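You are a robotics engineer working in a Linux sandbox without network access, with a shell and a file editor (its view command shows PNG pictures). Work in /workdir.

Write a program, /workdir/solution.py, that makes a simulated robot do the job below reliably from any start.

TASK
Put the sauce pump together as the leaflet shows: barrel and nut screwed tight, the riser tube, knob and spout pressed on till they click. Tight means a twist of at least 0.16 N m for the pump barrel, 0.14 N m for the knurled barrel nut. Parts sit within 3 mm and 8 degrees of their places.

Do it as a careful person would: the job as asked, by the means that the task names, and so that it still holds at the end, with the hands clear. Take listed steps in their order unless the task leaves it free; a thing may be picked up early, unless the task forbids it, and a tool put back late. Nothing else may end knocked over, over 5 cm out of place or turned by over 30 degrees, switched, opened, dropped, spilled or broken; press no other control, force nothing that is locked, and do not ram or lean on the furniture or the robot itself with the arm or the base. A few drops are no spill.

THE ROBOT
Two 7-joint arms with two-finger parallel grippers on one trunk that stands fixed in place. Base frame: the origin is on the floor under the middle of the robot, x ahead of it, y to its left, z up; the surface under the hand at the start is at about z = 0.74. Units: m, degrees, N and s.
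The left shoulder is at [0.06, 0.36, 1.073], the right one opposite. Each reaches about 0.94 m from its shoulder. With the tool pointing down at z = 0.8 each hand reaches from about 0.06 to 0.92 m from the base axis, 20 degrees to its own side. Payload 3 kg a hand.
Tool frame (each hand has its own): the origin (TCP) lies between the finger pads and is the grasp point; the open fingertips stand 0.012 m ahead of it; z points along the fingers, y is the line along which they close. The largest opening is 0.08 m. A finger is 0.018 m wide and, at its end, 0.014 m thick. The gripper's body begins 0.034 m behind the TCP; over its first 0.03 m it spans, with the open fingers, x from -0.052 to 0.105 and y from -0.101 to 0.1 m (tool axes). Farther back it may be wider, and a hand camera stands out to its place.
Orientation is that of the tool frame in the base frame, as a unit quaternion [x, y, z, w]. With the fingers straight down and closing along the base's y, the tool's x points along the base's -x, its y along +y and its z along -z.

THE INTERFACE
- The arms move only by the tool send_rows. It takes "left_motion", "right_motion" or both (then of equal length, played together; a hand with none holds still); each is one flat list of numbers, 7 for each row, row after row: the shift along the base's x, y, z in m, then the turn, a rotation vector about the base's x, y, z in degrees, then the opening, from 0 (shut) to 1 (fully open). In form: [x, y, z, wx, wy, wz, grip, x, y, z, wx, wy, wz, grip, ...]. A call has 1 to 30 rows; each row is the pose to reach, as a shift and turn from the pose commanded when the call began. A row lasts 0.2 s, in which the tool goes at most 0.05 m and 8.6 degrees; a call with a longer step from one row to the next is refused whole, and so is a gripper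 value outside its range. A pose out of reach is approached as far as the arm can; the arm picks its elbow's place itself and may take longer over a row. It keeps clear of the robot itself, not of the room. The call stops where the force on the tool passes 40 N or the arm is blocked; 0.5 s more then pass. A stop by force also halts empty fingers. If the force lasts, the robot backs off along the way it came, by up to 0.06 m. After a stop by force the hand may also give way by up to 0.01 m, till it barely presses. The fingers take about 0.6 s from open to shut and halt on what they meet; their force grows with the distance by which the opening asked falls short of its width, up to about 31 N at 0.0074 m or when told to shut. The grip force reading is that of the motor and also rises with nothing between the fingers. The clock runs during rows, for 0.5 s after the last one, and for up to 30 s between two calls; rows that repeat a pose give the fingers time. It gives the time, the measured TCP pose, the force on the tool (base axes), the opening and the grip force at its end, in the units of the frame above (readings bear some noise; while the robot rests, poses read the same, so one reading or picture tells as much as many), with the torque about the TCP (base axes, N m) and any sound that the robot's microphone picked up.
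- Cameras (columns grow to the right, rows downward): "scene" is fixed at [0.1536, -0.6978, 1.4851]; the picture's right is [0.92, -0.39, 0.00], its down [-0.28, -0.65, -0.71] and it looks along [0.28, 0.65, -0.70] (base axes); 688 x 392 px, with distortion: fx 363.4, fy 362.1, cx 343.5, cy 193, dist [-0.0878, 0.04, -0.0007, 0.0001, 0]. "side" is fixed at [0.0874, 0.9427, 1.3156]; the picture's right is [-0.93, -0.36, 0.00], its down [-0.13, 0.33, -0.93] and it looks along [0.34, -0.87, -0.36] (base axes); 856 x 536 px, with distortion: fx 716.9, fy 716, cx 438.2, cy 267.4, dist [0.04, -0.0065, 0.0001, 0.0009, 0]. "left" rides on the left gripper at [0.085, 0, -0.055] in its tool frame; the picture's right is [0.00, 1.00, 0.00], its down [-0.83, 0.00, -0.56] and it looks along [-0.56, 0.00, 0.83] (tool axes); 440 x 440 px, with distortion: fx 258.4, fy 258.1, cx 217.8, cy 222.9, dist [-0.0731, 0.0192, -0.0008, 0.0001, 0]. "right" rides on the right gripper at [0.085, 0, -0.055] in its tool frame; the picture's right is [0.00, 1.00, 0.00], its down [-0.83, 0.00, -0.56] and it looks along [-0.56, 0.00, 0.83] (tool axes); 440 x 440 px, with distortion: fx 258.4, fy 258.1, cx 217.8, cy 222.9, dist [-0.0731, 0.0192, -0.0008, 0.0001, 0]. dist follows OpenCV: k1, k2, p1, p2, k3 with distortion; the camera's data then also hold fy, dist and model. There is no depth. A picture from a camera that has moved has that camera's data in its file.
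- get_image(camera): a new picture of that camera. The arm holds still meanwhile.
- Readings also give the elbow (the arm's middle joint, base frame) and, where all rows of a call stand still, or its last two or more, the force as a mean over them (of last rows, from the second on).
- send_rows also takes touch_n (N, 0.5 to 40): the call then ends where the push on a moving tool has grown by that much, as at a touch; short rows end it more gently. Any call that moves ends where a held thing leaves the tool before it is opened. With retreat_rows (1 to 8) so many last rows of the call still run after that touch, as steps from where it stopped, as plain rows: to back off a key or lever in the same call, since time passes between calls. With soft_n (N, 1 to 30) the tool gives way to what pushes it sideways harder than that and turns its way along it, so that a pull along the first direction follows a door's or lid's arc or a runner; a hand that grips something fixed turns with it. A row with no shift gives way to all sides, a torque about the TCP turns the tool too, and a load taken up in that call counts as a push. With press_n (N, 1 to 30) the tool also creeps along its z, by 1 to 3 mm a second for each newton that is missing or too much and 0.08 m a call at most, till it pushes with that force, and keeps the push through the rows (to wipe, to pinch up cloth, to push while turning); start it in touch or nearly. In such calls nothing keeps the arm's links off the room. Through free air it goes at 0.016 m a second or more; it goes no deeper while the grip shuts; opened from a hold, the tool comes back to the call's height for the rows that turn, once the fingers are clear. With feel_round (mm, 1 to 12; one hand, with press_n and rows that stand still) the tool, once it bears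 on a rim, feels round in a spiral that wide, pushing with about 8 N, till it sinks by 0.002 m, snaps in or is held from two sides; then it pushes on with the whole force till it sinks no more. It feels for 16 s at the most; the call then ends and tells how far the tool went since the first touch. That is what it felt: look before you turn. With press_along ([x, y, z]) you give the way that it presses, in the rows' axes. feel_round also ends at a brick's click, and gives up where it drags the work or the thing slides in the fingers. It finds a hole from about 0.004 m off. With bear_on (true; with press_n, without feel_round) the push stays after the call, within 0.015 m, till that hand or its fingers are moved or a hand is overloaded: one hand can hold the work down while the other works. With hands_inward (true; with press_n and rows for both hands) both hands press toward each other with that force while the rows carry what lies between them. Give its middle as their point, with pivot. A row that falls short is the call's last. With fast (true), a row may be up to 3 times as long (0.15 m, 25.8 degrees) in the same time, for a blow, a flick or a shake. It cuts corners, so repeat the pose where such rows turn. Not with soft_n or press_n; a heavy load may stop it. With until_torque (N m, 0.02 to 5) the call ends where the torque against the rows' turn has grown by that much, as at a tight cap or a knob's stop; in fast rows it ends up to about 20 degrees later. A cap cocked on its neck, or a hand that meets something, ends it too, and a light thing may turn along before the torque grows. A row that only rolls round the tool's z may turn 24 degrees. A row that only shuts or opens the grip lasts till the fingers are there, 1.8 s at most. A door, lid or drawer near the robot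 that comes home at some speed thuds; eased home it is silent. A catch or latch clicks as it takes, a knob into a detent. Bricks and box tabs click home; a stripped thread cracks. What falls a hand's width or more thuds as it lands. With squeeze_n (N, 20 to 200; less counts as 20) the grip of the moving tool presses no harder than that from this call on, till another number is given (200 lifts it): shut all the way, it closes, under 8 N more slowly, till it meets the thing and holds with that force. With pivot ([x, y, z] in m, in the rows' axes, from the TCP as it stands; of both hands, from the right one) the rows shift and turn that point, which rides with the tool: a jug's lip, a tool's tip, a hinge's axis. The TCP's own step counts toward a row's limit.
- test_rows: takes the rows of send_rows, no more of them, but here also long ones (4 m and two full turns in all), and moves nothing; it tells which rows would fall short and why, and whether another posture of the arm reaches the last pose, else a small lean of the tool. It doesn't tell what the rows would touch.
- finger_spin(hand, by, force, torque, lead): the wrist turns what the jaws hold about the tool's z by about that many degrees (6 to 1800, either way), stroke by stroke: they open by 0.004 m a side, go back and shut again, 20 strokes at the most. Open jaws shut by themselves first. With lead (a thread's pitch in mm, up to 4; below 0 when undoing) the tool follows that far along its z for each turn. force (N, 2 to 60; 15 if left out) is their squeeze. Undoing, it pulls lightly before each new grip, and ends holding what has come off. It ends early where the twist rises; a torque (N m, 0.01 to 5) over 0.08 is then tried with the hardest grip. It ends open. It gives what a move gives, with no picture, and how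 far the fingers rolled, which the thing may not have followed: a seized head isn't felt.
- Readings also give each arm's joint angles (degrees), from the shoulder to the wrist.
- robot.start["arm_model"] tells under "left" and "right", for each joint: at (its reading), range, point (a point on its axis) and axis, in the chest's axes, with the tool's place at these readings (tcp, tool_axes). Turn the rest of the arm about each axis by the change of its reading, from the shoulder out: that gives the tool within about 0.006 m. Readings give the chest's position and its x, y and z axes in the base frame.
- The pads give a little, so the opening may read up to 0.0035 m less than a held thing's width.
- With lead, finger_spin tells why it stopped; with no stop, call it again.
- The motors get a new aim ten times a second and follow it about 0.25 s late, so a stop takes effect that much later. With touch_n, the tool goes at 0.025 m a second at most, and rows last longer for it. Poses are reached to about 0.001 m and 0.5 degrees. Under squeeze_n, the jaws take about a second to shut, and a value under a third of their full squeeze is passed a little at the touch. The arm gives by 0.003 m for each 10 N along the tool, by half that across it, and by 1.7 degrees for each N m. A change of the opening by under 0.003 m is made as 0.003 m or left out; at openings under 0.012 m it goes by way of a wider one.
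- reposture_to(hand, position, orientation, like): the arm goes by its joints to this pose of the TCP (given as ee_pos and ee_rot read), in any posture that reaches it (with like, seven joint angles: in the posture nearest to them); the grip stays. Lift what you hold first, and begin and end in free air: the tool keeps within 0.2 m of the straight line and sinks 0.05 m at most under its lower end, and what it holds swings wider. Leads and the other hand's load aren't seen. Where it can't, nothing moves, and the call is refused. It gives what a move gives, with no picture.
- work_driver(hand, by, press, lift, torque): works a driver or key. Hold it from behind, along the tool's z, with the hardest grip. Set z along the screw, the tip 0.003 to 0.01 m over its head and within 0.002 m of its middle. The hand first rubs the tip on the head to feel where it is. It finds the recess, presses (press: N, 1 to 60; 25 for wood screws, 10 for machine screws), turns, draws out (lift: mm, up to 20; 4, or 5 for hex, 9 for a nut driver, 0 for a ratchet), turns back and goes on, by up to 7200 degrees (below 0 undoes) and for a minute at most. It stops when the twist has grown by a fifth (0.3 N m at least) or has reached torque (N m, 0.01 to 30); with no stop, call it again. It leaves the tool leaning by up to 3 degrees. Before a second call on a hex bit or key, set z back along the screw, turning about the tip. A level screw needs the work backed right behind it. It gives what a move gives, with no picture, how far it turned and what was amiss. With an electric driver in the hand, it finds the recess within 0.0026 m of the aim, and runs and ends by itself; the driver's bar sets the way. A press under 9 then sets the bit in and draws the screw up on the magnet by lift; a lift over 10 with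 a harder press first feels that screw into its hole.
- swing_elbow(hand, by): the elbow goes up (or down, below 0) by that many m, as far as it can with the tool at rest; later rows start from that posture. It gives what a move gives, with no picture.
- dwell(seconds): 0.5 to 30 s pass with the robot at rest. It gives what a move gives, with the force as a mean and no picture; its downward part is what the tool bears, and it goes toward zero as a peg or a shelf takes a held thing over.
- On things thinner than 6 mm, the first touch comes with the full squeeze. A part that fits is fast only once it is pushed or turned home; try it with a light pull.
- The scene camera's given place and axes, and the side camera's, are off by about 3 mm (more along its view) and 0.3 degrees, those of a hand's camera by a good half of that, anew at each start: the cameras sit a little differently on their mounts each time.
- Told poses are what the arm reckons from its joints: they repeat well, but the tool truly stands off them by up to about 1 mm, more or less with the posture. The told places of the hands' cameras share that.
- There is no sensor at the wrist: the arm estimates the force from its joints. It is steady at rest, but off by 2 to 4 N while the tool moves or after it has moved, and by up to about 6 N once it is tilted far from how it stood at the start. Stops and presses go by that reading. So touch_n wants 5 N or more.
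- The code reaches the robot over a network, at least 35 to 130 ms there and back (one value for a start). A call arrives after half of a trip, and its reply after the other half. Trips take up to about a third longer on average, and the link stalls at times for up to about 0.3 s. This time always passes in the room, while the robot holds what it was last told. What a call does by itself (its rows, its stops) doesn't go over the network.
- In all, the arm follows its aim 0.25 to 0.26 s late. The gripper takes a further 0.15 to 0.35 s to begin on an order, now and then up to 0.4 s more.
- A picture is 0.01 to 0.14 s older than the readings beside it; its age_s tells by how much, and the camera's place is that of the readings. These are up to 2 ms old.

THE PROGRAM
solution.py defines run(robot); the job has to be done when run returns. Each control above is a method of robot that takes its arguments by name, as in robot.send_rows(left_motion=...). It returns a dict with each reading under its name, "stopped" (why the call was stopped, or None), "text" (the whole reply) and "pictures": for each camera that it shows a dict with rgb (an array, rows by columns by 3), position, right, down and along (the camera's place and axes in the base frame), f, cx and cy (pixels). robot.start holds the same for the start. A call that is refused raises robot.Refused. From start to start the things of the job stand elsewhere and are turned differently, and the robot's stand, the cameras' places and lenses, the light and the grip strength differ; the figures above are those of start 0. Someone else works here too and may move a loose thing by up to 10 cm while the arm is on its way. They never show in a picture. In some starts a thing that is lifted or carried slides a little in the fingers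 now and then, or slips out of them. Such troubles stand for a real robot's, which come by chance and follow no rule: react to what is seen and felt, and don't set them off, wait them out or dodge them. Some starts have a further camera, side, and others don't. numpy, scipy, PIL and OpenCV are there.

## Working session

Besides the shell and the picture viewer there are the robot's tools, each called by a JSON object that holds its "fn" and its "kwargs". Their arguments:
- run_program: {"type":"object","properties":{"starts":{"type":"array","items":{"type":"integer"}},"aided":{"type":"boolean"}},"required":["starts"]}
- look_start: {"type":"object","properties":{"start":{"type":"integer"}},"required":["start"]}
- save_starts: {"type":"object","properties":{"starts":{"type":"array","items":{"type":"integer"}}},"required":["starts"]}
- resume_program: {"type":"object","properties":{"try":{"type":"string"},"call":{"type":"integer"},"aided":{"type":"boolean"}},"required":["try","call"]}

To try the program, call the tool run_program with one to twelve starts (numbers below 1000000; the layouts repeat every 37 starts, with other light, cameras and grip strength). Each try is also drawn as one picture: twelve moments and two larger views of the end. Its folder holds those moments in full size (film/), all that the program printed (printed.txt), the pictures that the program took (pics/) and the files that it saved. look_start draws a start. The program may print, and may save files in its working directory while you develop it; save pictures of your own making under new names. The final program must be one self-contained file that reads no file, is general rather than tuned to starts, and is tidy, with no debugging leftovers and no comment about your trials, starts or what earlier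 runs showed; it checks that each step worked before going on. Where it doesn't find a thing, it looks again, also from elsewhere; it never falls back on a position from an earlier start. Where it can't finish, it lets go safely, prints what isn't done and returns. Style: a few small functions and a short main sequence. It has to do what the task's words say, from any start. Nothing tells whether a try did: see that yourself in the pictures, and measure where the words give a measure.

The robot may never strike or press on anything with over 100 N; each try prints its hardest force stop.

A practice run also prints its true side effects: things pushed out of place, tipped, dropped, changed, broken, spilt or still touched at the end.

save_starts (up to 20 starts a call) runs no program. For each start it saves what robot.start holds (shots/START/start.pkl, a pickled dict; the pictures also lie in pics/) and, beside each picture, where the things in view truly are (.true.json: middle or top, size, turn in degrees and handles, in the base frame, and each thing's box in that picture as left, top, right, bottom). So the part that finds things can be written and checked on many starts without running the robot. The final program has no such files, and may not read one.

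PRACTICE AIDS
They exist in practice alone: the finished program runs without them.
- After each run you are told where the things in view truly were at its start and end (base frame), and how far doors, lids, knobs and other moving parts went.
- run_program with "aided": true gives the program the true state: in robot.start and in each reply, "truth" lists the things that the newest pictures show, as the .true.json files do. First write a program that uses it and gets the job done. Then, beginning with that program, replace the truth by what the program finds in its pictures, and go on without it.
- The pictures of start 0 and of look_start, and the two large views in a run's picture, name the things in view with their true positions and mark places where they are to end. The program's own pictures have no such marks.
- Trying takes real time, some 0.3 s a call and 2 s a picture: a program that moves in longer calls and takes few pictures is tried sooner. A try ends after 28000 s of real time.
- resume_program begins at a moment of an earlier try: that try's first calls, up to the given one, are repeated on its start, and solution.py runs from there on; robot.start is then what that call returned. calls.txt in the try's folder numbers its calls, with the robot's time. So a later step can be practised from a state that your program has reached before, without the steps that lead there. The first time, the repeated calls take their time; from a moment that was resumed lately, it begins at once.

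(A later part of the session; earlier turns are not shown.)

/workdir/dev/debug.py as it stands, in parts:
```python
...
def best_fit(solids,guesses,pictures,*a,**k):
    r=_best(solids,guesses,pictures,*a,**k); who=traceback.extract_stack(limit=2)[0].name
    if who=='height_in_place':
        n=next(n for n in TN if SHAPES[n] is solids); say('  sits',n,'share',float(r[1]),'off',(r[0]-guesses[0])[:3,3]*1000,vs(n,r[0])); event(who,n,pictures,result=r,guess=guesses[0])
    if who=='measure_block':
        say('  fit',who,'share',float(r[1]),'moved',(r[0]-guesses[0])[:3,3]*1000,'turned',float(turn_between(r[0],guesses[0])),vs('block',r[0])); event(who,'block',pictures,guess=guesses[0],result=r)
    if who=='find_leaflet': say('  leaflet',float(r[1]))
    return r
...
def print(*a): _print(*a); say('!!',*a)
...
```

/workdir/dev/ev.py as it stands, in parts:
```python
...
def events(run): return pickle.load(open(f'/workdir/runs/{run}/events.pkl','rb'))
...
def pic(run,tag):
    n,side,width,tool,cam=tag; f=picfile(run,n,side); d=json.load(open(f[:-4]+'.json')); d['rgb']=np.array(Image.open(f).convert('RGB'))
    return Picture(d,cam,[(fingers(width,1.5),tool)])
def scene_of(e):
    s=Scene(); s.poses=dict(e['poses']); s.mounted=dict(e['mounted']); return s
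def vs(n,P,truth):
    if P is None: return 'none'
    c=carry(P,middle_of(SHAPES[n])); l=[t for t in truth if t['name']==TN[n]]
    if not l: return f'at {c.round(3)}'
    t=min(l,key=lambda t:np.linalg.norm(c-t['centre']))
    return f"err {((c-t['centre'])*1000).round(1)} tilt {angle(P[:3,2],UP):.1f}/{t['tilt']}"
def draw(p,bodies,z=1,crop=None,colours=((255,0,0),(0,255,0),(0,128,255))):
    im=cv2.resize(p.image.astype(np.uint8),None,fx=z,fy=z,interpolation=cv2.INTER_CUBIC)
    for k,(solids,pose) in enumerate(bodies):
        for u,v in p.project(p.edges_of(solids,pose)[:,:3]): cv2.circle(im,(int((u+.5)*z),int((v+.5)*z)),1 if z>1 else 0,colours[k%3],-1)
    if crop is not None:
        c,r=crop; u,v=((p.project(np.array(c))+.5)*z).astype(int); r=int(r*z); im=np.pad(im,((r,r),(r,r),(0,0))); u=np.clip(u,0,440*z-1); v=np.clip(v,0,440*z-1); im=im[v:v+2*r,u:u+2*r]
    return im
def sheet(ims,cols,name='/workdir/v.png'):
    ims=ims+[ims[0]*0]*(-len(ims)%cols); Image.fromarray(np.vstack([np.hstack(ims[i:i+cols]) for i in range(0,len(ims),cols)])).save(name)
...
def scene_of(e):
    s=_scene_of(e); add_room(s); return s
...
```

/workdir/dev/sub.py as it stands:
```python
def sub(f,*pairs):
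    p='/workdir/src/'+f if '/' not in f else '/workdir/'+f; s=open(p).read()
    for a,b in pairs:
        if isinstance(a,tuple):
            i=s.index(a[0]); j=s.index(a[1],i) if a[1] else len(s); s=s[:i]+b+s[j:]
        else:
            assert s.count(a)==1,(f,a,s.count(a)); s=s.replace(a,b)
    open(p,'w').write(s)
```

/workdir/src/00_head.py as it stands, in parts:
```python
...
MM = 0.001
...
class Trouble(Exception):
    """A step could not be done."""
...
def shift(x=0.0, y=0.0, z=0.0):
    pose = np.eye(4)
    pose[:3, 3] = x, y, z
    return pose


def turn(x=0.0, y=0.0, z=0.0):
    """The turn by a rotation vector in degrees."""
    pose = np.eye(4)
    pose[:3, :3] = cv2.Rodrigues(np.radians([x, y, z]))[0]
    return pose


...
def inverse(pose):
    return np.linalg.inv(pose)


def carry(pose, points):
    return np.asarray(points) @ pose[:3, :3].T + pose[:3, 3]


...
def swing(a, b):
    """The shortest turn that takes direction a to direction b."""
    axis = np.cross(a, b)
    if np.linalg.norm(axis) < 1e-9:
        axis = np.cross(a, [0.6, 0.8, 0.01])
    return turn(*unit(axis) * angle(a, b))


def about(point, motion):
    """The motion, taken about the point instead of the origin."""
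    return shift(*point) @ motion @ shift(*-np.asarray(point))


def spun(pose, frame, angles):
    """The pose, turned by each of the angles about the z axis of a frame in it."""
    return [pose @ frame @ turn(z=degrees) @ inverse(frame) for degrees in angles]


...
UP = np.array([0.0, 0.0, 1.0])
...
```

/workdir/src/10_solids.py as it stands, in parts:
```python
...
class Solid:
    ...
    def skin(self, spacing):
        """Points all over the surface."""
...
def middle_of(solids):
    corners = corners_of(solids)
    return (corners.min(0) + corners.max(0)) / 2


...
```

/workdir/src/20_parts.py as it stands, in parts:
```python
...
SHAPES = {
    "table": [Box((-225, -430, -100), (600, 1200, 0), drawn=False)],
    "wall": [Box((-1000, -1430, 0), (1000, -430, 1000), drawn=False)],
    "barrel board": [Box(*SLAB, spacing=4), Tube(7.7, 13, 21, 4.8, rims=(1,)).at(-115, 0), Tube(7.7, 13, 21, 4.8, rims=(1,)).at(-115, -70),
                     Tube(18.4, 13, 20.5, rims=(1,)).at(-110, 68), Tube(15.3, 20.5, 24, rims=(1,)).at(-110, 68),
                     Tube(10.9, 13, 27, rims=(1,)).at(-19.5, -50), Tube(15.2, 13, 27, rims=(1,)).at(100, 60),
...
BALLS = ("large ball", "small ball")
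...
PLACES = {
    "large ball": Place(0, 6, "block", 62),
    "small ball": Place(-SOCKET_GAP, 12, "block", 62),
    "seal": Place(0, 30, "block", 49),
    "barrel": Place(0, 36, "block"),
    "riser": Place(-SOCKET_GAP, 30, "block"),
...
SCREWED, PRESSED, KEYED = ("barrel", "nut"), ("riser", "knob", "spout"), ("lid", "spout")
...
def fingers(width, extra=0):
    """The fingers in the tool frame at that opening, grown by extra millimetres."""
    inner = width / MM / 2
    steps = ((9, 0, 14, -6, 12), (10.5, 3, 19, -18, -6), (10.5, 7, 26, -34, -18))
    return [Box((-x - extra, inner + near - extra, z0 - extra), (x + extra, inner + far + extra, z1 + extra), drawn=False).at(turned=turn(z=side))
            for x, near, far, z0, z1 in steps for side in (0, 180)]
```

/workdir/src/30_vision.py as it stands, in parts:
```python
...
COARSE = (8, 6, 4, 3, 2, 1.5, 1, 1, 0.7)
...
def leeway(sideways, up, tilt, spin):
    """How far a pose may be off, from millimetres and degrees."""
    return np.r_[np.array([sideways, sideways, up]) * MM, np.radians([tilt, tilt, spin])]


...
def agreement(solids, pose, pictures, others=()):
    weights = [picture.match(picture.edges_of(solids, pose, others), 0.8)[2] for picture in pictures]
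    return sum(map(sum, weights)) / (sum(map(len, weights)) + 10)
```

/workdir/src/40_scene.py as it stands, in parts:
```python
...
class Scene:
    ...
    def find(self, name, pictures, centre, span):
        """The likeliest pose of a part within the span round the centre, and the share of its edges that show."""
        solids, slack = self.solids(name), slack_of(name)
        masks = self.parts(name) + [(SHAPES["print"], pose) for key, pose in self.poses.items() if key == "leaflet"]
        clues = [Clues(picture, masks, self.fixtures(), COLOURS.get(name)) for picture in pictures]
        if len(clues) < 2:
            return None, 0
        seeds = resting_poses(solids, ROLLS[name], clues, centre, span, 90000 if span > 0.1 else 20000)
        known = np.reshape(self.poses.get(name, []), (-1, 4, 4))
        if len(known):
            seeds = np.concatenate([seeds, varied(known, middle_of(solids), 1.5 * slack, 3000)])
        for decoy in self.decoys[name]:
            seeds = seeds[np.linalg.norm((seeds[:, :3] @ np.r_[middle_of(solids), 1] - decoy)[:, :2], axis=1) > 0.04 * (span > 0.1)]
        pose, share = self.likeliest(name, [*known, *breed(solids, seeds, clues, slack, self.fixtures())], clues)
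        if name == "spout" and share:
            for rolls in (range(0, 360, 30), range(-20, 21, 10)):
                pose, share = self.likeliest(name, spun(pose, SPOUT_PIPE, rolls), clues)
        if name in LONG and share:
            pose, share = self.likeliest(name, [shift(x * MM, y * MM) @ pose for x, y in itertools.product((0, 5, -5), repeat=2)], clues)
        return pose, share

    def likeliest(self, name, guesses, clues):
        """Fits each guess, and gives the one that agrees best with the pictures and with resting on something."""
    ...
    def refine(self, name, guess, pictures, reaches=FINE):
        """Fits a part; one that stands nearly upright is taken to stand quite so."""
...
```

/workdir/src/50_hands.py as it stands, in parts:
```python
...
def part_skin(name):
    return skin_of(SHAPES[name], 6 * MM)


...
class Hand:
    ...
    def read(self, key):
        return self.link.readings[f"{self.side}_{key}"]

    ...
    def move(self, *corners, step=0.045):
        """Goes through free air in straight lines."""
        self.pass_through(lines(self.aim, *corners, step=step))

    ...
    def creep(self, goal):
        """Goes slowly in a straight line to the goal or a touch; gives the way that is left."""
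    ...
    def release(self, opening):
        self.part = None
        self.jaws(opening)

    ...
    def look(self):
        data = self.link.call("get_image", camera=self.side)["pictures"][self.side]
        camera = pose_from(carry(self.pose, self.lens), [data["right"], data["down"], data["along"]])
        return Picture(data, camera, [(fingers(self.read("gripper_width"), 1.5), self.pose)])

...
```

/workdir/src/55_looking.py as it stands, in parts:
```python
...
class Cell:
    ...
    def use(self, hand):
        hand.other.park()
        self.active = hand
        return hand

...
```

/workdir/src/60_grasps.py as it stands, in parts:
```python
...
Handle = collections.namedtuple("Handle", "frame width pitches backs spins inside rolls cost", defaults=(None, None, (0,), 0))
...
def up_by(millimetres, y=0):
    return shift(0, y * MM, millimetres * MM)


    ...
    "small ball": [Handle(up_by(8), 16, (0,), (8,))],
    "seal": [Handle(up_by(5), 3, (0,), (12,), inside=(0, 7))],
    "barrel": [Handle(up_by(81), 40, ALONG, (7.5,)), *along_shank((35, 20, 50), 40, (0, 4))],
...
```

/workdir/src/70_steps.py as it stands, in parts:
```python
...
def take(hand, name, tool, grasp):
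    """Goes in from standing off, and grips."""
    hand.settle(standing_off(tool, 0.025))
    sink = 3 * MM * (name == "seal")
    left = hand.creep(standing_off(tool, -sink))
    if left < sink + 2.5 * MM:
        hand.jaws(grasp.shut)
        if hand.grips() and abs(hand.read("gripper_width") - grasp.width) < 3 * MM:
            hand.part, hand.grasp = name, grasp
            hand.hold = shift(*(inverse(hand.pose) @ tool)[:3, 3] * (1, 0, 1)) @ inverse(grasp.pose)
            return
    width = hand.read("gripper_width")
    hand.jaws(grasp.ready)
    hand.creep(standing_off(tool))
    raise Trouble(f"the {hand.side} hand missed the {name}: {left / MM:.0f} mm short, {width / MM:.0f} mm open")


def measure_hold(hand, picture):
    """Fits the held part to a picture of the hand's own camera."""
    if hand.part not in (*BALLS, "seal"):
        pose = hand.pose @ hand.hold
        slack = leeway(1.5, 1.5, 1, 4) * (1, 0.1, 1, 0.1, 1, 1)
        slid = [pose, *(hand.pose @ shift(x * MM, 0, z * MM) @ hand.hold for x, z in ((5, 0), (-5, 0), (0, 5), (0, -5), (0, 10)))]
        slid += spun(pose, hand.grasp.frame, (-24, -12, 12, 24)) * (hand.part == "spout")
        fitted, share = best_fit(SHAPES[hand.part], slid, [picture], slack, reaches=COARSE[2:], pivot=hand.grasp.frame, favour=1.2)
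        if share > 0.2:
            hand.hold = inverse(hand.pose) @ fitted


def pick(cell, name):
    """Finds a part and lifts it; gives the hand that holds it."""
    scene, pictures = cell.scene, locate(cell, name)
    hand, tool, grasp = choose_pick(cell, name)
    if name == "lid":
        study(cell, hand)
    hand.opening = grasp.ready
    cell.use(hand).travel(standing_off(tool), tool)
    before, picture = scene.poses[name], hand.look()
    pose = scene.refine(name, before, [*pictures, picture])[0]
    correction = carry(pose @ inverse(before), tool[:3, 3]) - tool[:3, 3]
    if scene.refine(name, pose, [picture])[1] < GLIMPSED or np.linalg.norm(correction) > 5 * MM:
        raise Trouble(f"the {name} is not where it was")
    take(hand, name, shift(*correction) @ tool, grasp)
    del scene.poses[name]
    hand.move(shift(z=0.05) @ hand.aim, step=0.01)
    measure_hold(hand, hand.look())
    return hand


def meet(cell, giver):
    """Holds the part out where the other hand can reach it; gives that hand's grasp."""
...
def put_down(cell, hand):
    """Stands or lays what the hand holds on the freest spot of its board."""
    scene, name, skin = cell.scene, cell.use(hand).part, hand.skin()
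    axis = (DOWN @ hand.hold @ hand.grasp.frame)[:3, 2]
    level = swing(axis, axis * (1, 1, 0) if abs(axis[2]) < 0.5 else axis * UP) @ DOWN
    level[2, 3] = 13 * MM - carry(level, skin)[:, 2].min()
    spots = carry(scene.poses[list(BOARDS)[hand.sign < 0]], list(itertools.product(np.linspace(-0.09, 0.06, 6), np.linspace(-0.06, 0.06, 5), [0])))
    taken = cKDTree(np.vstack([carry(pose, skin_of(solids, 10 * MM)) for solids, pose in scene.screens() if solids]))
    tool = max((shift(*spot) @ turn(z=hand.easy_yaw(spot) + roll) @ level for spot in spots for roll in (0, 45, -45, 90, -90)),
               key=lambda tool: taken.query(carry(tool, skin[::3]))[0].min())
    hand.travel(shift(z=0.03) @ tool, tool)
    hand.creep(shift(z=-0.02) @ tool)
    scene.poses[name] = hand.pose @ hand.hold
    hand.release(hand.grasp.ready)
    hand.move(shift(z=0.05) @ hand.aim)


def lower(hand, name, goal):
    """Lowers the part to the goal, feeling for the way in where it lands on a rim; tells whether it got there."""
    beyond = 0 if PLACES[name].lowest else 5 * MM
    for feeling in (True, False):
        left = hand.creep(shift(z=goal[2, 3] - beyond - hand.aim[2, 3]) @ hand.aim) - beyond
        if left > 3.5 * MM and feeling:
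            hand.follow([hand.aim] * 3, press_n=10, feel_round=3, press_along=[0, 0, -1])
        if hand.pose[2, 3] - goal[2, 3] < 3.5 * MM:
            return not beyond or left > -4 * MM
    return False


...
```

```bash
cd /workdir && echo "--- 116"; grep -B7 -A3 'nut left\|spout left' runs/042_start116/log.txt | cut -c1-190; echo '--- 137'; grep -B7 -A3 'barrel left\|spout left' runs/042_start137/log.txt | cut -c1-190; echo '--- 132'; awk '/== spout/,/assembled/' runs/042_start132/log.txt | cut -c1-190 | head -20
```

```text
--- 116
[322 671s 939r]  pick nut right [ 0.645 -0.21   0.772] lean [-0.  0.] yaw 103 final cost 1.33 crowd 2.47
[324 680s 947r]   refine pick nut 3 share 0.53 err [-0.3  0.5 -1.3] tilt 0.0/0
[324 680s 947r]   refine pick nut 1 share 0.54 err [-0.2  1.  -1.9] tilt 0.0/0
[327 685s 950r]   creep left 0.14 z 771.8 calls 1 F [0.3, 0.1, 1.7]
[328 687s 952r]   jaws 0.0 -> 49.3 Mz 0.04 0.05
[330 689s 956r]   hold nut share 0.42 moved(tool) [-0.07 -0.05 -0.47] turned 0.18 err [-0.3  0.4 -0.3] tilt 0.2/0
[331 691s 958r]    reply: ['stopped in row 4 (right hand): the held thing left the tool; the commanded pose is now the measured one']
[332 692s 959r] !! Trying again: the nut left the right hand.
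[341 708s 974r]   refine missing yellow collar 4 share 0.74 err [-0.2  0.1  0.2] tilt 0.0/0
[341 708s 974r]   refine missing green collar 4 share 0.1 err [ 1.5 15.1 -0.7] tilt 0.0/0
[341 708s 974r]   refine missing knob 4 share 0.08 err [19.9 -5.7 -1.2] tilt 0.0/0
--
[518 1108s 1538r]  find spout 0.04 share 0.52 err [ 0.8 -0.5 -1.2] tilt 91.2/90
[518 1108s 1542r]  pick spout right [ 0.678 -0.432  0.759] lean [-2. -5.] yaw 81 PASS cost 12.33 crowd 3.42
[520 1119s 1551r]   refine pick spout 3 share 0.51 err [ 0.6 -0.5 -0.9] tilt 90.6/90
[520 1119s 1551r]   refine pick spout 1 share 0.56 err [ 0.3 -0.9 -0.5] tilt 90.0/90
[523 1124s 1555r]   creep left 0.11 z 758.8 calls 1 F [-0.1, 0.7, 2.9]
[524 1125s 1556r]   jaws 0.0 -> 23.2 Mz 0.17 0.15
[525 1127s 1558r]    reply: ['stopped in row 6 (right hand): the held thing left the tool; the commanded pose is now the measured one']
[526 1128s 1559r] !! Trying again: the spout left the right hand.
[535 1146s 1578r]  find spout 0.33 share 0.45 err [-0.2 -2.5  2.7] tilt 90.1/90
[539 1160s 1591r]  find spout 0.04 share 0.59 err [ 0.1 -1.5  1.3] tilt 88.6/90
[539 1160s 1594r]  pick spout right [ 0.625 -0.418  0.758] lean [-2. -2.] yaw -43 PASS cost 8.67 crowd 3.61
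--- 137
[84 186s 402r]   lowered True left [0.65  0.021 0.788] lean [0. 0.] yaw -64 [23, 46, 8, 94, -10, 42, -28]
[85 187s 403r]   jaws 0.0 -> 0.0 Mz -0.07 -0.06
[88 191s 407r]   fit measure_block share 0.64 moved [-0.55  0.38  0.1 ] turned 0.03 err [-0.5 -0.9 -1. ] tilt 0.0/0 yaw -0.3
[88 191s 407r]   sits seal share 0.54 off [-0.23  0.    0.44] err [-0.6 -0.9 -0.7] tilt 0.0/0
[88 191s 407r]  done seal err [-0.4 -0.9 -1.1] tilt 0.0/0
[88 191s 407r] == barrel
[92 200s 420r]  find barrel 0.04 share 0.49 err [ 0.2 -0.5 -1.1] tilt 0.0/0
[92 200s 421r]  pick barrel left [0.805 0.274 0.841] lean [ 0. -0.] yaw -72 final cost 0.0 crowd 0.09
[94 208s 426r]   refine pick barrel 3 share 0.5 err [ 0.2 -0.6 -1.1] tilt 0.1/0
[94 208s 426r]   refine pick barrel 1 share 0.52 err [ 0.2 -0.6 -1.1] tilt 0.1/0
[97 213s 430r]   creep left 0.22 z 841.1 calls 1 F [0.6, 1.2, 0.7]
[98 214s 433r]   jaws 0.0 -> 39.7 Mz 0.12 0.12
[99 216s 435r]    reply: ['stopped in row 6 (left hand): the held thing left the tool; the commanded pose is now the measured one']
[100 217s 435r] !! Trying again: the barrel left the left hand.
[109 234s 452r]   refine missing riser 4 share 0.37 err [ 0.5  0.1 -1.5] tilt 86.3/86
[109 234s 452r]   refine missing spring 4 share 0.38 err [-0.  -0.7  0.4] tilt 0.0/0
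[109 234s 452r]   refine missing plunger 4 share 0.64 err [ 0.3 -0.8 -0.3] tilt 0.0/0
[109 234s 458r]  find barrel 0.33 share 0.56 err [-0.3 -0.1 -0.9] tilt 0.1/0
[115 249s 474r]  find barrel 0.04 share 0.48 err [-0.  -0.6 -1.5] tilt 0.0/0
[115 249s 474r]  pick barrel left [0.806 0.274 0.841] lean [-0.  0.] yaw -100 final cost 0.0 crowd 0.09
[117 258s 480r]   refine pick barrel 3 share 0.48 err [-0.2 -0.6 -1.3] tilt 0.1/0
[117 258s 480r]   refine pick barrel 1 share 0.5 err [-0.4 -0.6 -1.2] tilt 0.0/0
[120 262s 483r]   creep left -0.37 z 840.3 calls 1 F [-0.3, 1.4, -0.4]
[121 264s 485r]   jaws 0.0 -> 39.7 Mz 0.03 0.01
[123 266s 488r]   hold barrel share 0.51 moved(tool) [-1.11 -0.05  0.46] turned 0.71 err [-0.4 -1.2 -2.2] tilt 0.4/0
[125 271s 495r]   hold barrel share 0.5 moved(tool) [-0.04  0.09  0.05] turned 0.22 err [ 0.3 -0.9 -2.4] tilt 0.2/1
[125 271s 495r]   fit measure_block share 0.58 moved [ 1.04  0.01 -0.45] turned 0.02 err [ 0.6 -0.9 -1.4] tilt 0.0/0 yaw -0.2
[129 277s 503r]   creep left 4.97 z 869.1 calls 2 F [0.5, 1.1, -2.0]
[129 277s 503r]   lowered True left [0.649 0.022 0.869] lean [-1. -1.] yaw -46 [19, 37, 13, 97, -11, 47, -10]
[130 278s 504r]   jaws 46.0 -> 45.6 Mz 0.03 0.03
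[131 279s 526r]  stroke barrel left [0.651 0.021 0.869] lean [0. 0.] yaw 29 36 camz -0.0 [[30. 33.  0. 96.  0. 51. 59.]]
[133 296s 536r]   creep left -0.1 z 868.5 calls 1 F [1.4, 0.4, 0.7]
[134 296s 537r]   fit measure_block share 0.55 moved [-0.24  0.76 -0.23] turned 0.03 err [ 0.3 -0.1 -1.6] tilt 0.0/0 yaw 0.7
[136 299s 540r]   jaws 0.0 -> 39.7 Mz 0.1 0.01
--
[601 1218s 1763r]   refine pick spout 3 share 0.53 err [-0.4 -0.4  1.2] tilt 114.0/115
[601 1218s 1763r]   refine pick spout 1 share 0.54 err [-0.3 -0.3  0.9] tilt 114.5/115
[604 1223s 1766r]   creep left 0.14 z 762.9 calls 1 F [-0.6, -2.2, 3.6]
[605 1224s 1767r]   jaws 0.0 -> 10.9 Mz 0.2 0.19
[607 1226s 1770r]   hold spout share 0.63 moved(tool) [0.02 0.07 0.39] turned 0.51 err [-0.6 -1.2  1.3] tilt 113.6/114
[609 1230s 1774r]    reposture off right [  27.    8.    0.  121.   79.   44. -200.] [8.2, 12.1, 4.1, 112.8, -13.3, 43.1, -85.3]
[609 1230s 1774r]    reply: ['heard: thud', 'stopped (right hand): the held thing left the tool; the commanded pose is now the measured one']
[610 1232s 1775r] !! Trying again: the spout left the right hand.
[619 1247s 1793r]  find spout 0.33 share 0.38 err [-0.1 -0.6  0.6] tilt 91.3/90
[625 1262s 1807r]  find spout 0.04 share 0.53 err [ 0.4 -0.5 -0.6] tilt 90.4/90
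[625 1262s 1810r]  pick spout right [ 0.698 -0.223  0.768] lean [-6. -2.] yaw 107 PASS cost 8.67 crowd 6.27
--- 132
[452 986s 1406r] == spout
[456 997s 1419r]  find spout 0.04 share 0.39 err [-1.3 -2.1 -1. ] tilt 77.4/76
[456 997s 1423r]  pick spout right [ 0.6   -0.355  0.77 ] lean [-13.  -0.] yaw 90 PASS cost 9.12 crowd 4.77
[458 1009s 1432r]   refine pick spout 3 share 0.42 err [-0.9 -1.9 -1.2] tilt 76.7/76
[458 1009s 1432r]   refine pick spout 1 share 0.49 err [-0.7 -1.9 -1.2] tilt 76.1/76
[461 1014s 1437r]   creep left -0.96 z 769.3 calls 1 F [-0.8, 0.0, 0.4]
[462 1015s 1438r]   jaws 0.0 -> 11.0 Mz 0.09 0.08
[464 1017s 1442r]   hold spout share 0.56 moved(tool) [ 0.09  0.04 -0.04] turned 1.22 err [-0.8 -1.8 -0. ] tilt 76.4/76
[467 1030s 1456r]   creep left 14.84 z 771.4 calls 2 F [0.3, -0.6, -0.4]
[468 1031s 1457r]   jaws 27.2 -> 27.0 Mz 0.15 0.15
[469 1032s 1458r] !! Trying again: the spout can't be handed over as it is held.
[474 1046s 1471r]  find spout 0.04 share 0.4 err [-0.5  0.4 -0.2] tilt 91.4/90
[474 1046s 1475r]  pick spout right [ 0.621 -0.248  0.769] lean [2. 4.] yaw 147 PASS cost 8.67 crowd 5.08
[476 1059s 1484r]   refine pick spout 3 share 0.42 err [-0.2  0.7 -0.8] tilt 90.1/90
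[476 1059s 1484r]   refine pick spout 1 share 0.55 err [ 1.1 -0.  -0.5] tilt 89.5/90
[479 1064s 1488r]   creep left -0.28 z 768.4 calls 1 F [-0.6, -0.9, 0.4]
[480 1065s 1489r]   jaws 0.0 -> 11.0 Mz 0.01 0.03
[482 1067s 1492r]   hold spout share 0.42 moved(tool) [ 0.66 -0.09 -1.13] turned 0.22 err [ 0.3  1.1 -0.2] tilt 91.0/91
[483 1074s 1500r]  meeting right [ 0.58 -0.    1.05] lean [ 46. -13.] yaw 14 left [0.636 0.016 1.074] lean [-46. -13.] yaw -7 2.17
[484 1074s 1502r]   hold spout share 0.47 moved(tool) [0.25 0.   0.03] turned 0.36 err [-0.1 -0.8 -0.7] tilt 55.1/55
```

```bash
cd /workdir && sed -n '180,195p' runs/042_start134/calls.txt; cat > dev/t1.py <<'E'
exec(open('/workdir/dev/ev.py').read())
ims=[]
for run,ns in (('042_start134',(178,184)),('042_start119',(176,178,184))):
  for e in events(run):
    if e['n'] in ns and e['name']=='riser' and (e['kind']!='refine' or len(e['pics'])==1):
        t=e['pics'][-1]; p=pic(run,t); P=e['result'][0]
        print(run,e['n'],e['kind'],'width',t[2],'tool',t[3][:3,3],[x for x in e['truth'] if 'riser' in x['name']])
        ims.append(draw(p,[(SHAPES['riser'],P)],z=1))
sheet([cv2.resize(i,None,fx=1.3,fy=1.3) for i in ims],3)
E
python3 dev/t1.py
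```

```text
180 402.0 s send_rows
181 404.7 s send_rows
182 405.9 s send_rows
183 407.6 s send_rows
184 407.7 s get_image
185 411.7 s send_rows
186 413.3 s dwell
187 414.3 s send_rows
188 417.4 s reposture_to
189 420.5 s reposture_to
190 422.0 s send_rows
191 422.0 s get_image
192 426.5 s send_rows
193 426.5 s get_image
194 431.7 s send_rows
195 435.2 s send_rows
042_start134 178 refine width 0.0385 tool [0.6544 0.065  0.9056] [{'name': 'riser tube', 'centre': [0.655, 0.065, 0.821], 'size': [0.032, 0.032, 0.137], 'yaw': -90.0, 'tilt': 0, 'foot_top_z': [0.753, 0.89]}]
042_start134 184 measure_hold width 0.013 tool [0.6542 0.0643 0.9154] [{'name': 'riser tube', 'centre': [0.654, 0.065, 0.837], 'size': [0.032, 0.032, 0.137], 'yaw': -87.0, 'tilt': 0, 'foot_top_z': [0.768, 0.905]}]
042_start119 176 find width 0.0796 tool [0.6748 0.2363 0.8243] [{'name': 'riser tube', 'centre': [0.691, 0.18, 0.755], 'size': [0.032, 0.032, 0.137], 'yaw': 10.0, 'tilt': 86, 'foot_top_z': [0.729, 0.782]}]
042_start119 178 refine width 0.0382 tool [0.6887 0.2413 0.807 ] [{'name': 'riser tube', 'centre': [0.691, 0.18, 0.755], 'size': [0.032, 0.032, 0.137], 'yaw': 10.0, 'tilt': 86, 'foot_top_z': [0.729, 0.782]}]
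042_start119 184 measure_hold width 0.0191 tool [0.6801 0.2329 0.8166] [{'name': 'riser tube', 'centre': [0.682, 0.186, 0.775], 'size': [0.032, 0.032, 0.137], 'yaw': 45.0, 'tilt': 116, 'foot_top_z': [0.726, 0.825]}]
```

View /workdir/v.png

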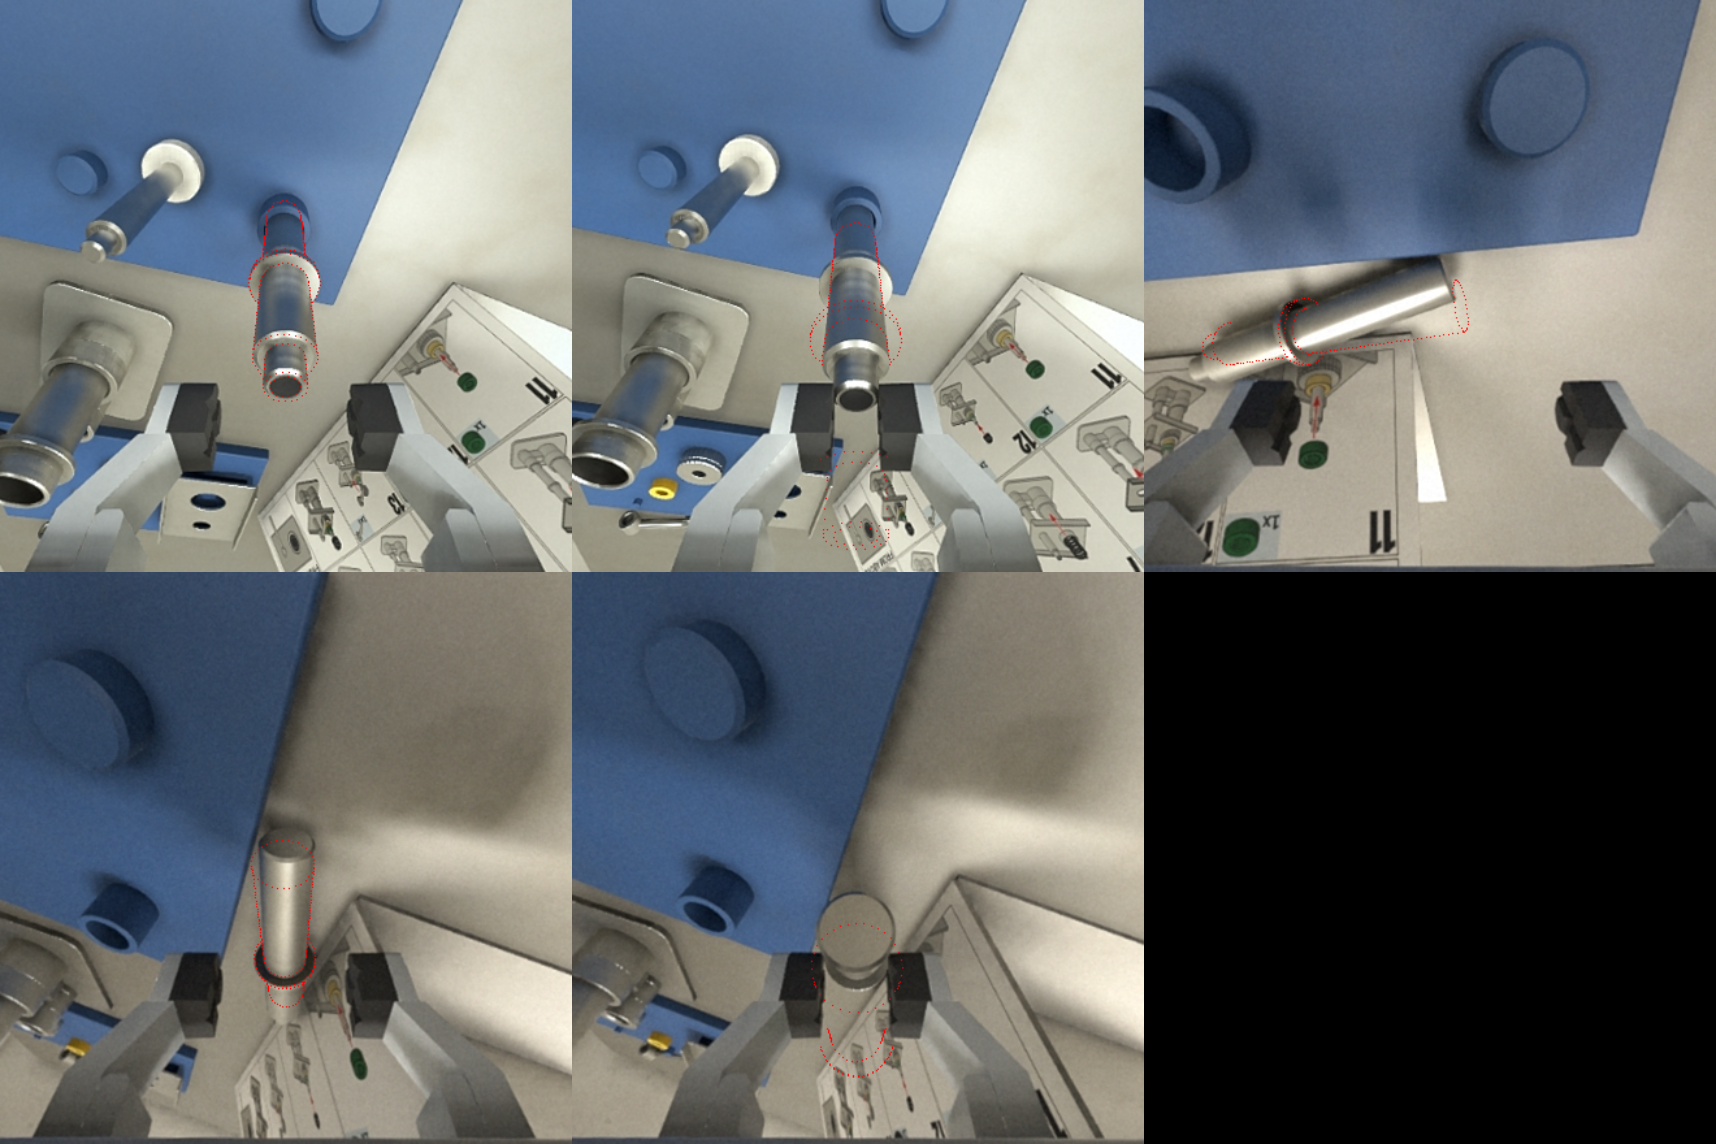

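```bash
cd /workdir && cat dev/refind.py dev/held.py | head -60; grep -h '  hold ' runs/04[12]_start*/log.txt runs/035_start*/log.txt | awk '{n=$5; s=$7; if($6!="share"){s=$8}; a[n]=a[n]" "s} END{for(k in a) print k, a[k]}' | python3 -c "
import sys
for l in sys.stdin:
    w=l.split(); v=sorted(map(float,w[1:])); print(w[0],len(v),v[:8],v[len(v)//2])"
```

```text
exec(open('/workdir/dev/ev.py').read())
import time,multiprocessing as mp
def err(n,P,truth):
    l=[t for t in truth if t['name']==TN[n]]
    if P is None or not l: return 999
    c=carry(P,middle_of(SHAPES[n])); t=min(l,key=lambda t:np.linalg.norm(c-t['centre']))
    a=angle(P[:3,2],UP)
    return np.linalg.norm(c-t['centre'])*1000+(0 if n in BALLS else max(0,min(abs(a-t['tilt']),abs(180-a-t['tilt']) if n in ALIKE_AT_BOTH_ENDS else 999)-5))
def one(job):
    run,i=job; e=events(run)[i]; s=scene_of(e); pics=[pic(run,t) for t in e['pics']]; t=time.time()
    P,sh=s.find(e['name'],pics,e['centre'],e['span'])
    return run,e['n'],e['name'],e['span'],err(e['name'],e['result'][0],e['truth']),e['result'][1],err(e['name'],P,e['truth']),sh,time.time()-t
if __name__=='__main__':
    cond=eval('lambda e:'+sys.argv[1]); jobs=[(r,i) for r in sys.argv[2:] for i,e in enumerate(events(r)) if e['kind']=='find' and cond(e)]
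    with mp.Pool(2) as p: res=p.map(one,jobs,1)
    for r in res:
        if r[4]>5 or r[6]>5 or r[7]<0.3: print('%s %d %s %.2f old %.1f/%.2f new %.1f/%.2f %.1fs'%r)
    print(len(res),'median err',np.median([r[6] for r in res]).round(1),'time',np.mean([r[8] for r in res]).round(1))
exec(open('/workdir/dev/ev.py').read())
import time
Hand.check_grip=lambda h,s:None
def held(run,n,final=True):
    e=[e for e in events(run) if e['kind']=='measure_hold' and e['n']==n][0]
    c=cell_of(e); _,side,w,tool,cam=e['pics'][0]; h=c.hands[HANDS.index(side)]; R=c.link.robot; name=e['name']
    h.other.park()
    q=h.arm.posture(tool)[0]; R.reposture_to(side,tool[:3,3],Rotation.from_matrix(tool[:3,:3]).as_quat(),q[0]); c.link.readings.update(R.r); h.aim=tool
    h.part=name; h.hold=inverse(tool)@e['result'][0]; h.opening=0; c.link.readings[side+'_gripper_width']=w; R.r[side+'_gripper_width']=w; R.held={side:w}
    h.grasp=min(grasps_of(name,e['result'][0]),key=lambda g:apart(g.pose,inverse(h.hold))*1000+turn_between(g.pose,inverse(h.hold))+g.cost/100)
    return c,h
if __name__=='__main__':
  for a in sys.argv[1:]:
    run,n=a.split(':'); c,h=held(run,int(n)); s=c.scene; name=h.part; print('==',a,name,h.side,h.grasp.cost,h.grasp.final,h.joints.round())
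    for lab,hold in(('ideal',inverse(h.grasp.pose)),('measured',h.hold)):
        if h.grasp.final:
            S=list(settings(h,name,h.grasp,hold)); print(lab,len(S))
            rows=[]
            for sp in range(0,1 if name in KEYED else 360,15):
                T=setting_in(name,s.place(name)@turn(z=sp),hold); op=max(loose_opening(h.grasp),h.grasp.width)
                rows.append((sp,round(gaps(carry(T,finger_skin(round(op/MM))),s.bodies(name)).min()*1000,1),round(gaps(carry(T,PALM_SKIN),s.bodies(name)).min()*1000,1),round(h.effort(hovering(s,name,T,hold),T),1)))
            print('   ',rows)
            if S:
                t=time.time(); print('  arrives',[h.arrives(hovering(s,name,T,hold),T) for _,T,_ in S[:1]],time.time()-t)
        else: print(lab,len(list(meetings(h,name,h.grasp,hold))))
barrel 52 [0.42, 0.43, 0.46, 0.46, 0.47, 0.47, 0.47, 0.47] 0.5
nut 55 [0.32, 0.33, 0.34, 0.36, 0.38, 0.38, 0.39, 0.39] 0.42
lid 52 [0.58, 0.6, 0.6, 0.6, 0.61, 0.61, 0.61, 0.61] 0.64
yellow 52 [0.42, 0.46, 0.46, 0.47, 0.48, 0.48, 0.5, 0.51] 0.55
spout 106 [0.26, 0.3, 0.3, 0.31, 0.33, 0.33, 0.37, 0.37] 0.48
plunger 52 [0.53, 0.55, 0.57, 0.58, 0.6, 0.6, 0.6, 0.6] 0.67
riser 91 [0.08, 0.27, 0.35, 0.36, 0.36, 0.38, 0.4, 0.4] 0.52
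knob 52 [0.48, 0.48, 0.57, 0.57, 0.58, 0.6, 0.61, 0.61] 0.66
spring 60 [0.23, 0.27, 0.28, 0.31, 0.32, 0.32, 0.32, 0.32] 0.36
green 53 [0.4, 0.46, 0.47, 0.49, 0.49, 0.5, 0.51, 0.51] 0.56
```

```bash
cd /workdir && cat > dev/t2.py <<'E'
exec(open('/workdir/dev/sub.py').read())
sub('70_steps.py',
 (("def measure_hold(hand, picture):","def pick(cell"),'''def measure_hold(hand, picture):
    """Fits the held part to a picture of the hand's own camera, first as if it had slid a little, then also as if it had
    slid or swung far; tells whether it is in the fingers. Balls and the seal, which the fingers hide, are taken to be."""
    if hand.part in (*BALLS, "seal"):
        return True
    pose, slack = hand.pose @ hand.hold, leeway(1.5, 1.5, 1, 4) * (1, 0.1, 1, 0.1, 1, 1)
    near = [hand.pose @ shift(x * MM, 0, z * MM) @ hand.hold for x, z in ((0, 0), (5, 0), (-5, 0), (0, 5), (0, -5), (0, 10))]
    near += spun(pose, hand.grasp.frame, (-24, -12, 12, 24)) * (hand.part == "spout")
    far = [hand.pose @ motion @ hand.hold for motion in [*map(up_by, range(15, 40, 5)), *(turn(y=y) for y in range(-45, 46, 10))]]
    for guesses, enough in ((near, 0.33), (near + far, 0.2)):
        fitted, share = best_fit(SHAPES[hand.part], guesses, [picture], slack, reaches=COARSE[2:], pivot=hand.grasp.frame, favour=1.2)
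        if share > enough:
            hand.hold = inverse(hand.pose) @ fitted
            return True
    return False


def let_down(hand, depth):
    """Lowers the held part till it rests, and lets go."""
    hand.creep(shift(z=-depth) @ hand.aim)
    hand.scene.poses[hand.part] = hand.pose @ hand.hold
    hand.release(hand.grasp.ready)
    hand.move(shift(z=0.05) @ hand.aim)


'''),
 ('''    measure_hold(hand, hand.look())
    return hand


def meet''','''    if not measure_hold(hand, hand.look()):
        let_down(hand, 0.05)
        raise Trouble(f"the {name} does not lie in the fingers as it should")
    return hand


def meet'''),
 ('''    hand.creep(shift(z=-0.02) @ tool)
    scene.poses[name] = hand.pose @ hand.hold
    hand.release(hand.grasp.ready)
    hand.move(shift(z=0.05) @ hand.aim)
''','''    let_down(hand, 0.05)
'''),
 ("scene, name, skin = cell.scene, cell.use(hand).part, hand.skin()","scene, skin = cell.scene, cell.use(hand).skin()"),
 ('''    beyond = 0 if PLACES[name].lowest else 5 * MM
''','''    beyond, near = 0 if PLACES[name].lowest else 5 * MM, (6 if name in PRESSED else 3.5) * MM
'''),
 ("if left > 3.5 * MM and feeling:","if left > near and feeling:"),
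 ("goal[2, 3] < 3.5 * MM:","goal[2, 3] < near:"),
 ('sink = 3 * MM * (name == "seal")','sink = 5 * MM * (name == "seal")'))
sub('60_grasps.py',('Handle(up_by(5), 3, (0,), (12,), inside','Handle(up_by(7), 3, (0,), (12,), inside'))
sub('40_scene.py',
 ('''            pose, share = self.likeliest(name, [shift(x * MM, y * MM) @ pose for x, y in itertools.product((0, 5, -5), repeat=2)], clues)
''','''            hops = [shift(x * MM, y * MM) for x, y in itertools.product((0, 5, -5), repeat=2)]
            tips = [about(carry(pose, middle_of(solids)), turn(*np.cross(pose[:3, 2], UP) * degrees)) for degrees in (-12, -6, 6, 12)]
            pose, share = self.likeliest(name, [motion @ pose for motion in hops + tips], clues)
'''))
E
python3 dev/t2.py; cat > dev/holds.py <<'E'
exec(open('/workdir/dev/ev.py').read())
import multiprocessing as mp, types
def one(job):
    run,i=job; e=events(run)[i]; t=e['pics'][0]; p=pic(run,t); n=e['name']
    h=types.SimpleNamespace(part=n,pose=t[3],hold=inverse(t[3])@e['guess'],grasp=types.SimpleNamespace(frame=inverse(e['guess'])@e['pivot']))
    old=agreement(SHAPES[n],e['result'][0],[p])
    if old>0.35: return
    ok=measure_hold(h,p); P=h.pose@h.hold
    return f"{run} {e['n']} {n} old {old:.2f} {vs(n,e['result'][0],e['truth'])} new {ok} {agreement(SHAPES[n],P,[p]):.2f} {vs(n,P,e['truth'])}"
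jobs=[(r,i) for r in sys.argv[1:] for i,e in enumerate(events(r)) if e['kind']=='measure_hold']
with mp.Pool(2) as P:
    for r in P.map(one,jobs):
        if r: print(r)
E
python3 dev/holds.py $(cd runs; ls -d 042_* 041_start{114,117,120,133} 035_*) 2>&1 | tail -40; python3 dev/refind.py "e['name']=='riser' and e['span']<0.1" $(cd runs; ls -d 042_*)
```

```text
035_start1 432 spout old 0.30 err [ 0.8 -1.  -0.4] tilt 44.5/45 new True 0.30 err [ 0.8 -1.  -0.4] tilt 44.5/45
035_start10 247 spring old 0.32 err [ 0.7 -0.2 -3. ] tilt 90.1/90 new True 0.32 err [ 0.7 -0.2 -3. ] tilt 90.1/90
035_start10 260 spring old 0.23 err [-0.2  1.4 -2.6] tilt 39.6/39 new True 0.23 err [-0.2  1.4 -2.6] tilt 39.6/39
035_start10 262 spring old 0.33 err [ 0.9  2.7 -1.6] tilt 0.8/1 new True 0.33 err [ 0.9  2.7 -1.6] tilt 0.8/1
035_start12 246 spring old 0.31 err [ 0.5 -1.1 -0.1] tilt 2.8/1 new True 0.31 err [ 0.5 -1.1 -0.1] tilt 2.8/1
035_start12 248 spring old 0.28 err [ 2.5 -1.6 -1.7] tilt 0.6/2 new True 0.28 err [ 2.5 -1.6 -1.7] tilt 0.6/2
035_start13 452 spout old 0.33 err [ 0.9  2.2 -1.4] tilt 0.3/1 new True 0.33 err [ 0.9  2.2 -1.4] tilt 0.3/1
035_start14 425 spout old 0.31 err [ 1.9  0.3 -0.7] tilt 43.8/45 new True 0.31 err [ 1.9  0.3 -0.7] tilt 43.8/45
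035_start16 256 spring old 0.33 err [-0.1 -0.2  0.2] tilt 0.6/0 new True 0.33 err [-0.1 -0.2  0.2] tilt 0.6/0
035_start16 258 spring old 0.35 err [ 0.5 -0.5 -0.7] tilt 0.3/1 new True 0.35 err [ 0.5 -0.5 -0.7] tilt 0.3/1
035_start18 441 spout old 0.26 err [ 0.3 -2.1  0.9] tilt 53.7/52 new True 0.36 err [ 0.2 -0.9 -0.2] tilt 50.0/52
035_start19 231 spring old 0.33 err [-0.2 -1.4 -0.8] tilt 0.7/2 new True 0.33 err [-0.2 -1.4 -0.8] tilt 0.7/2
035_start19 276 nut old 0.35 err [ 0.6  0.6 -0.4] tilt 0.9/0 new True 0.37 err [ 0.2  1.2 -0.9] tilt 1.1/0
035_start20 237 spring old 0.32 err [-0.5 -2.2  0.2] tilt 46.0/133 new True 0.32 err [-0.5 -2.2  0.2] tilt 46.0/133
035_start20 247 spring old 0.32 err [0.4 0.7 1.2] tilt 46.9/133 new True 0.32 err [0.4 0.7 1.2] tilt 46.9/133
035_start20 293 nut old 0.35 err [-0.4  1.   0.5] tilt 0.5/0 new True 0.39 err [-0.5  1.7 -0. ] tilt 0.2/0
035_start7 309 spring old 0.27 err [ 0.1 -0.6  0.9] tilt 48.7/49 new True 0.27 err [ 0.1 -0.6  0.9] tilt 48.7/49
035_start7 311 spring old 0.34 err [ 1.4  2.5 -0.2] tilt 0.1/0 new True 0.34 err [ 1.4  2.5 -0.2] tilt 0.1/0
035_start7 502 spout old 0.30 err [ 1.9  0.9 -2.7] tilt 52.6/55 new True 0.30 err [ 1.9  0.9 -2.7] tilt 52.6/55
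041_start133 261 spring old 0.35 err [-0.7  0.   2.2] tilt 0.7/0 new True 0.35 err [-0.7  0.   2.2] tilt 0.7/0
042_start115 271 spring old 0.34 err [ 2.2 -1.7 -2. ] tilt 0.2/1 new True 0.34 err [ 2.2 -1.7 -2. ] tilt 0.2/1
042_start116 285 spring old 0.34 err [ 1.  -0.5 -2.3] tilt 0.2/0 new True 0.34 err [ 1.  -0.5 -2.3] tilt 0.2/0
042_start116 353 nut old 0.34 err [-0.3  0.3 -0.9] tilt 179.1/180 new True 0.34 err [-0.3  0.3 -0.9] tilt 179.1/180
042_start116 355 nut old 0.32 err [-0.   1.5  0.5] tilt 89.9/90 new True 0.32 err [-0.   1.5  0.5] tilt 89.9/90
042_start119 184 riser old 0.08 err [ 8.3 -2.1 30.2] tilt 99.0/116 new True 0.33 err [-4.7 16.4  1.6] tilt 135.7/116
042_start119 285 spring old 0.34 err [ 2.4 -1.8 -1.2] tilt 0.8/1 new True 0.34 err [ 2.4 -1.8 -1.2] tilt 0.8/1
042_start128 247 spring old 0.32 err [-1.9 -2.   1.9] tilt 0.9/1 new True 0.32 err [-1.9 -2.   1.9] tilt 0.9/1
042_start134 184 riser old 0.27 err [-0.1  0.3 34.2] tilt 0.2/0 new True 0.64 err [ 0.2 -0.9 -0.8] tilt 1.3/0
042_start136 252 spring old 0.34 err [-0.1 -0.2 -0.4] tilt 0.2/0 new True 0.34 err [-0.1 -0.2 -0.4] tilt 0.2/0
042_start136 254 spring old 0.32 err [-0.4  0.1 -0.4] tilt 1.5/1 new True 0.32 err [-0.4  0.1 -0.4] tilt 1.5/1
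042_start137 649 spout old 0.33 err [ 1.5  1.6 -2. ] tilt 0.5/1 new True 0.33 err [ 1.5  1.6 -2. ] tilt 0.5/1
042_start119 176 riser 0.04 old 12.1/0.30 new 11.8/0.32 2.3s
12 median err 1.0 time 2.4
```

```bash
cd /workdir && cat > dev/t2.py <<'E'
exec(open('/workdir/dev/sub.py').read())
sub('70_steps.py',
 ('''slid or swung far; tells whether it is in the fingers. Balls and the seal, which the fingers hide, are taken to be."""
    if hand.part in (*BALLS, "seal"):
        return True
    pose, slack = hand.pose @ hand.hold, leeway''','''slid or swung far; gives how far it has: endless if it isn't seen. The fingers hide the balls and the seal."""
    if hand.part in (*BALLS, "seal"):
        return 0
    pose, skin, slack = hand.pose @ hand.hold, part_skin(hand.part), leeway'''),
 ('''            return True
    return False


def let_down''','''            return np.linalg.norm(carry(fitted, skin) - carry(pose, skin), axis=1).max()
    return np.inf


def let_down'''),
 ("if not measure_hold(hand, hand.look()):","if measure_hold(hand, hand.look()) > 20 * MM:"))
E
python3 dev/t2.py; cat > dev/t1.py <<'E'
exec(open('/workdir/dev/ev.py').read())
run='042_start119'
ev=[e for e in events(run) if e['kind']=='find' and e['name']=='riser']
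for e in ev: print(e['n'],e['span'],e['result'][1],vs('riser',e['result'][0],e['truth']),e['result'][0][:3,2].round(2),e['result'][0][:3,3].round(3))
e=ev[1]; s=scene_of(e); pics=[pic(run,t) for t in e['pics']]
t=[t for t in e['truth'] if 'riser' in t['name']][0]; print(t)
S=SHAPES['riser']; y=np.radians(t['yaw']+90)
best=[]
for sg in (1,-1):
    a=np.array([sg*np.cos(y)*np.sin(np.radians(86)),sg*np.sin(y)*np.sin(np.radians(86)),np.cos(np.radians(86))])
    G=shift(*t['centre'])@swing(UP,a)@shift(*-middle_of(S)); r=s.refine('riser',G,pics); print(a.round(2),r[1],vs('riser',r[0],e['truth'])); best.append(r)
P=max(best,key=lambda r:r[1])[0]
sheet([draw(p,[(S,e['result'][0]),(S,P),(SHAPES['leaflet'],s.poses['leaflet'])],z=3,crop=(t['centre'],120)) for p in pics],2)
E
python3 dev/t1.py
```

```text
22 0.33 0.1929909351613318 err [-15.6  56.3  -0. ] tilt 87.4/86 [-0.21  0.98  0.05] [0.69  0.169 0.752]
176 0.035 0.301872054127951 err [-0.1  3.4  2.4] tilt 98.9/86 [ 0.22 -0.96 -0.15] [0.676 0.249 0.768]
195 0.33 0.47261909157056714 err [-0.  -0.5 -0.9] tilt 86.6/86 [ 0.08 -1.    0.06] [0.691 0.318 0.75 ]
201 0.035 0.4899745212257705 err [-0.3 -0.1  0.6] tilt 87.0/86 [ 0.09 -0.99  0.05] [0.69  0.318 0.752]
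{'name': 'riser tube', 'centre': [0.691, 0.18, 0.755], 'size': [0.032, 0.032, 0.137], 'yaw': 10.0, 'tilt': 86, 'foot_top_z': [0.729, 0.782]}
[-0.17  0.98  0.07] 0.18467303105959507 err [ 1.2 -0.2 -2. ] tilt 85.9/86
[ 0.17 -0.98  0.07] 0.2699025507384086 err [ 0.8 -0.9 -1.1] tilt 86.2/86
```

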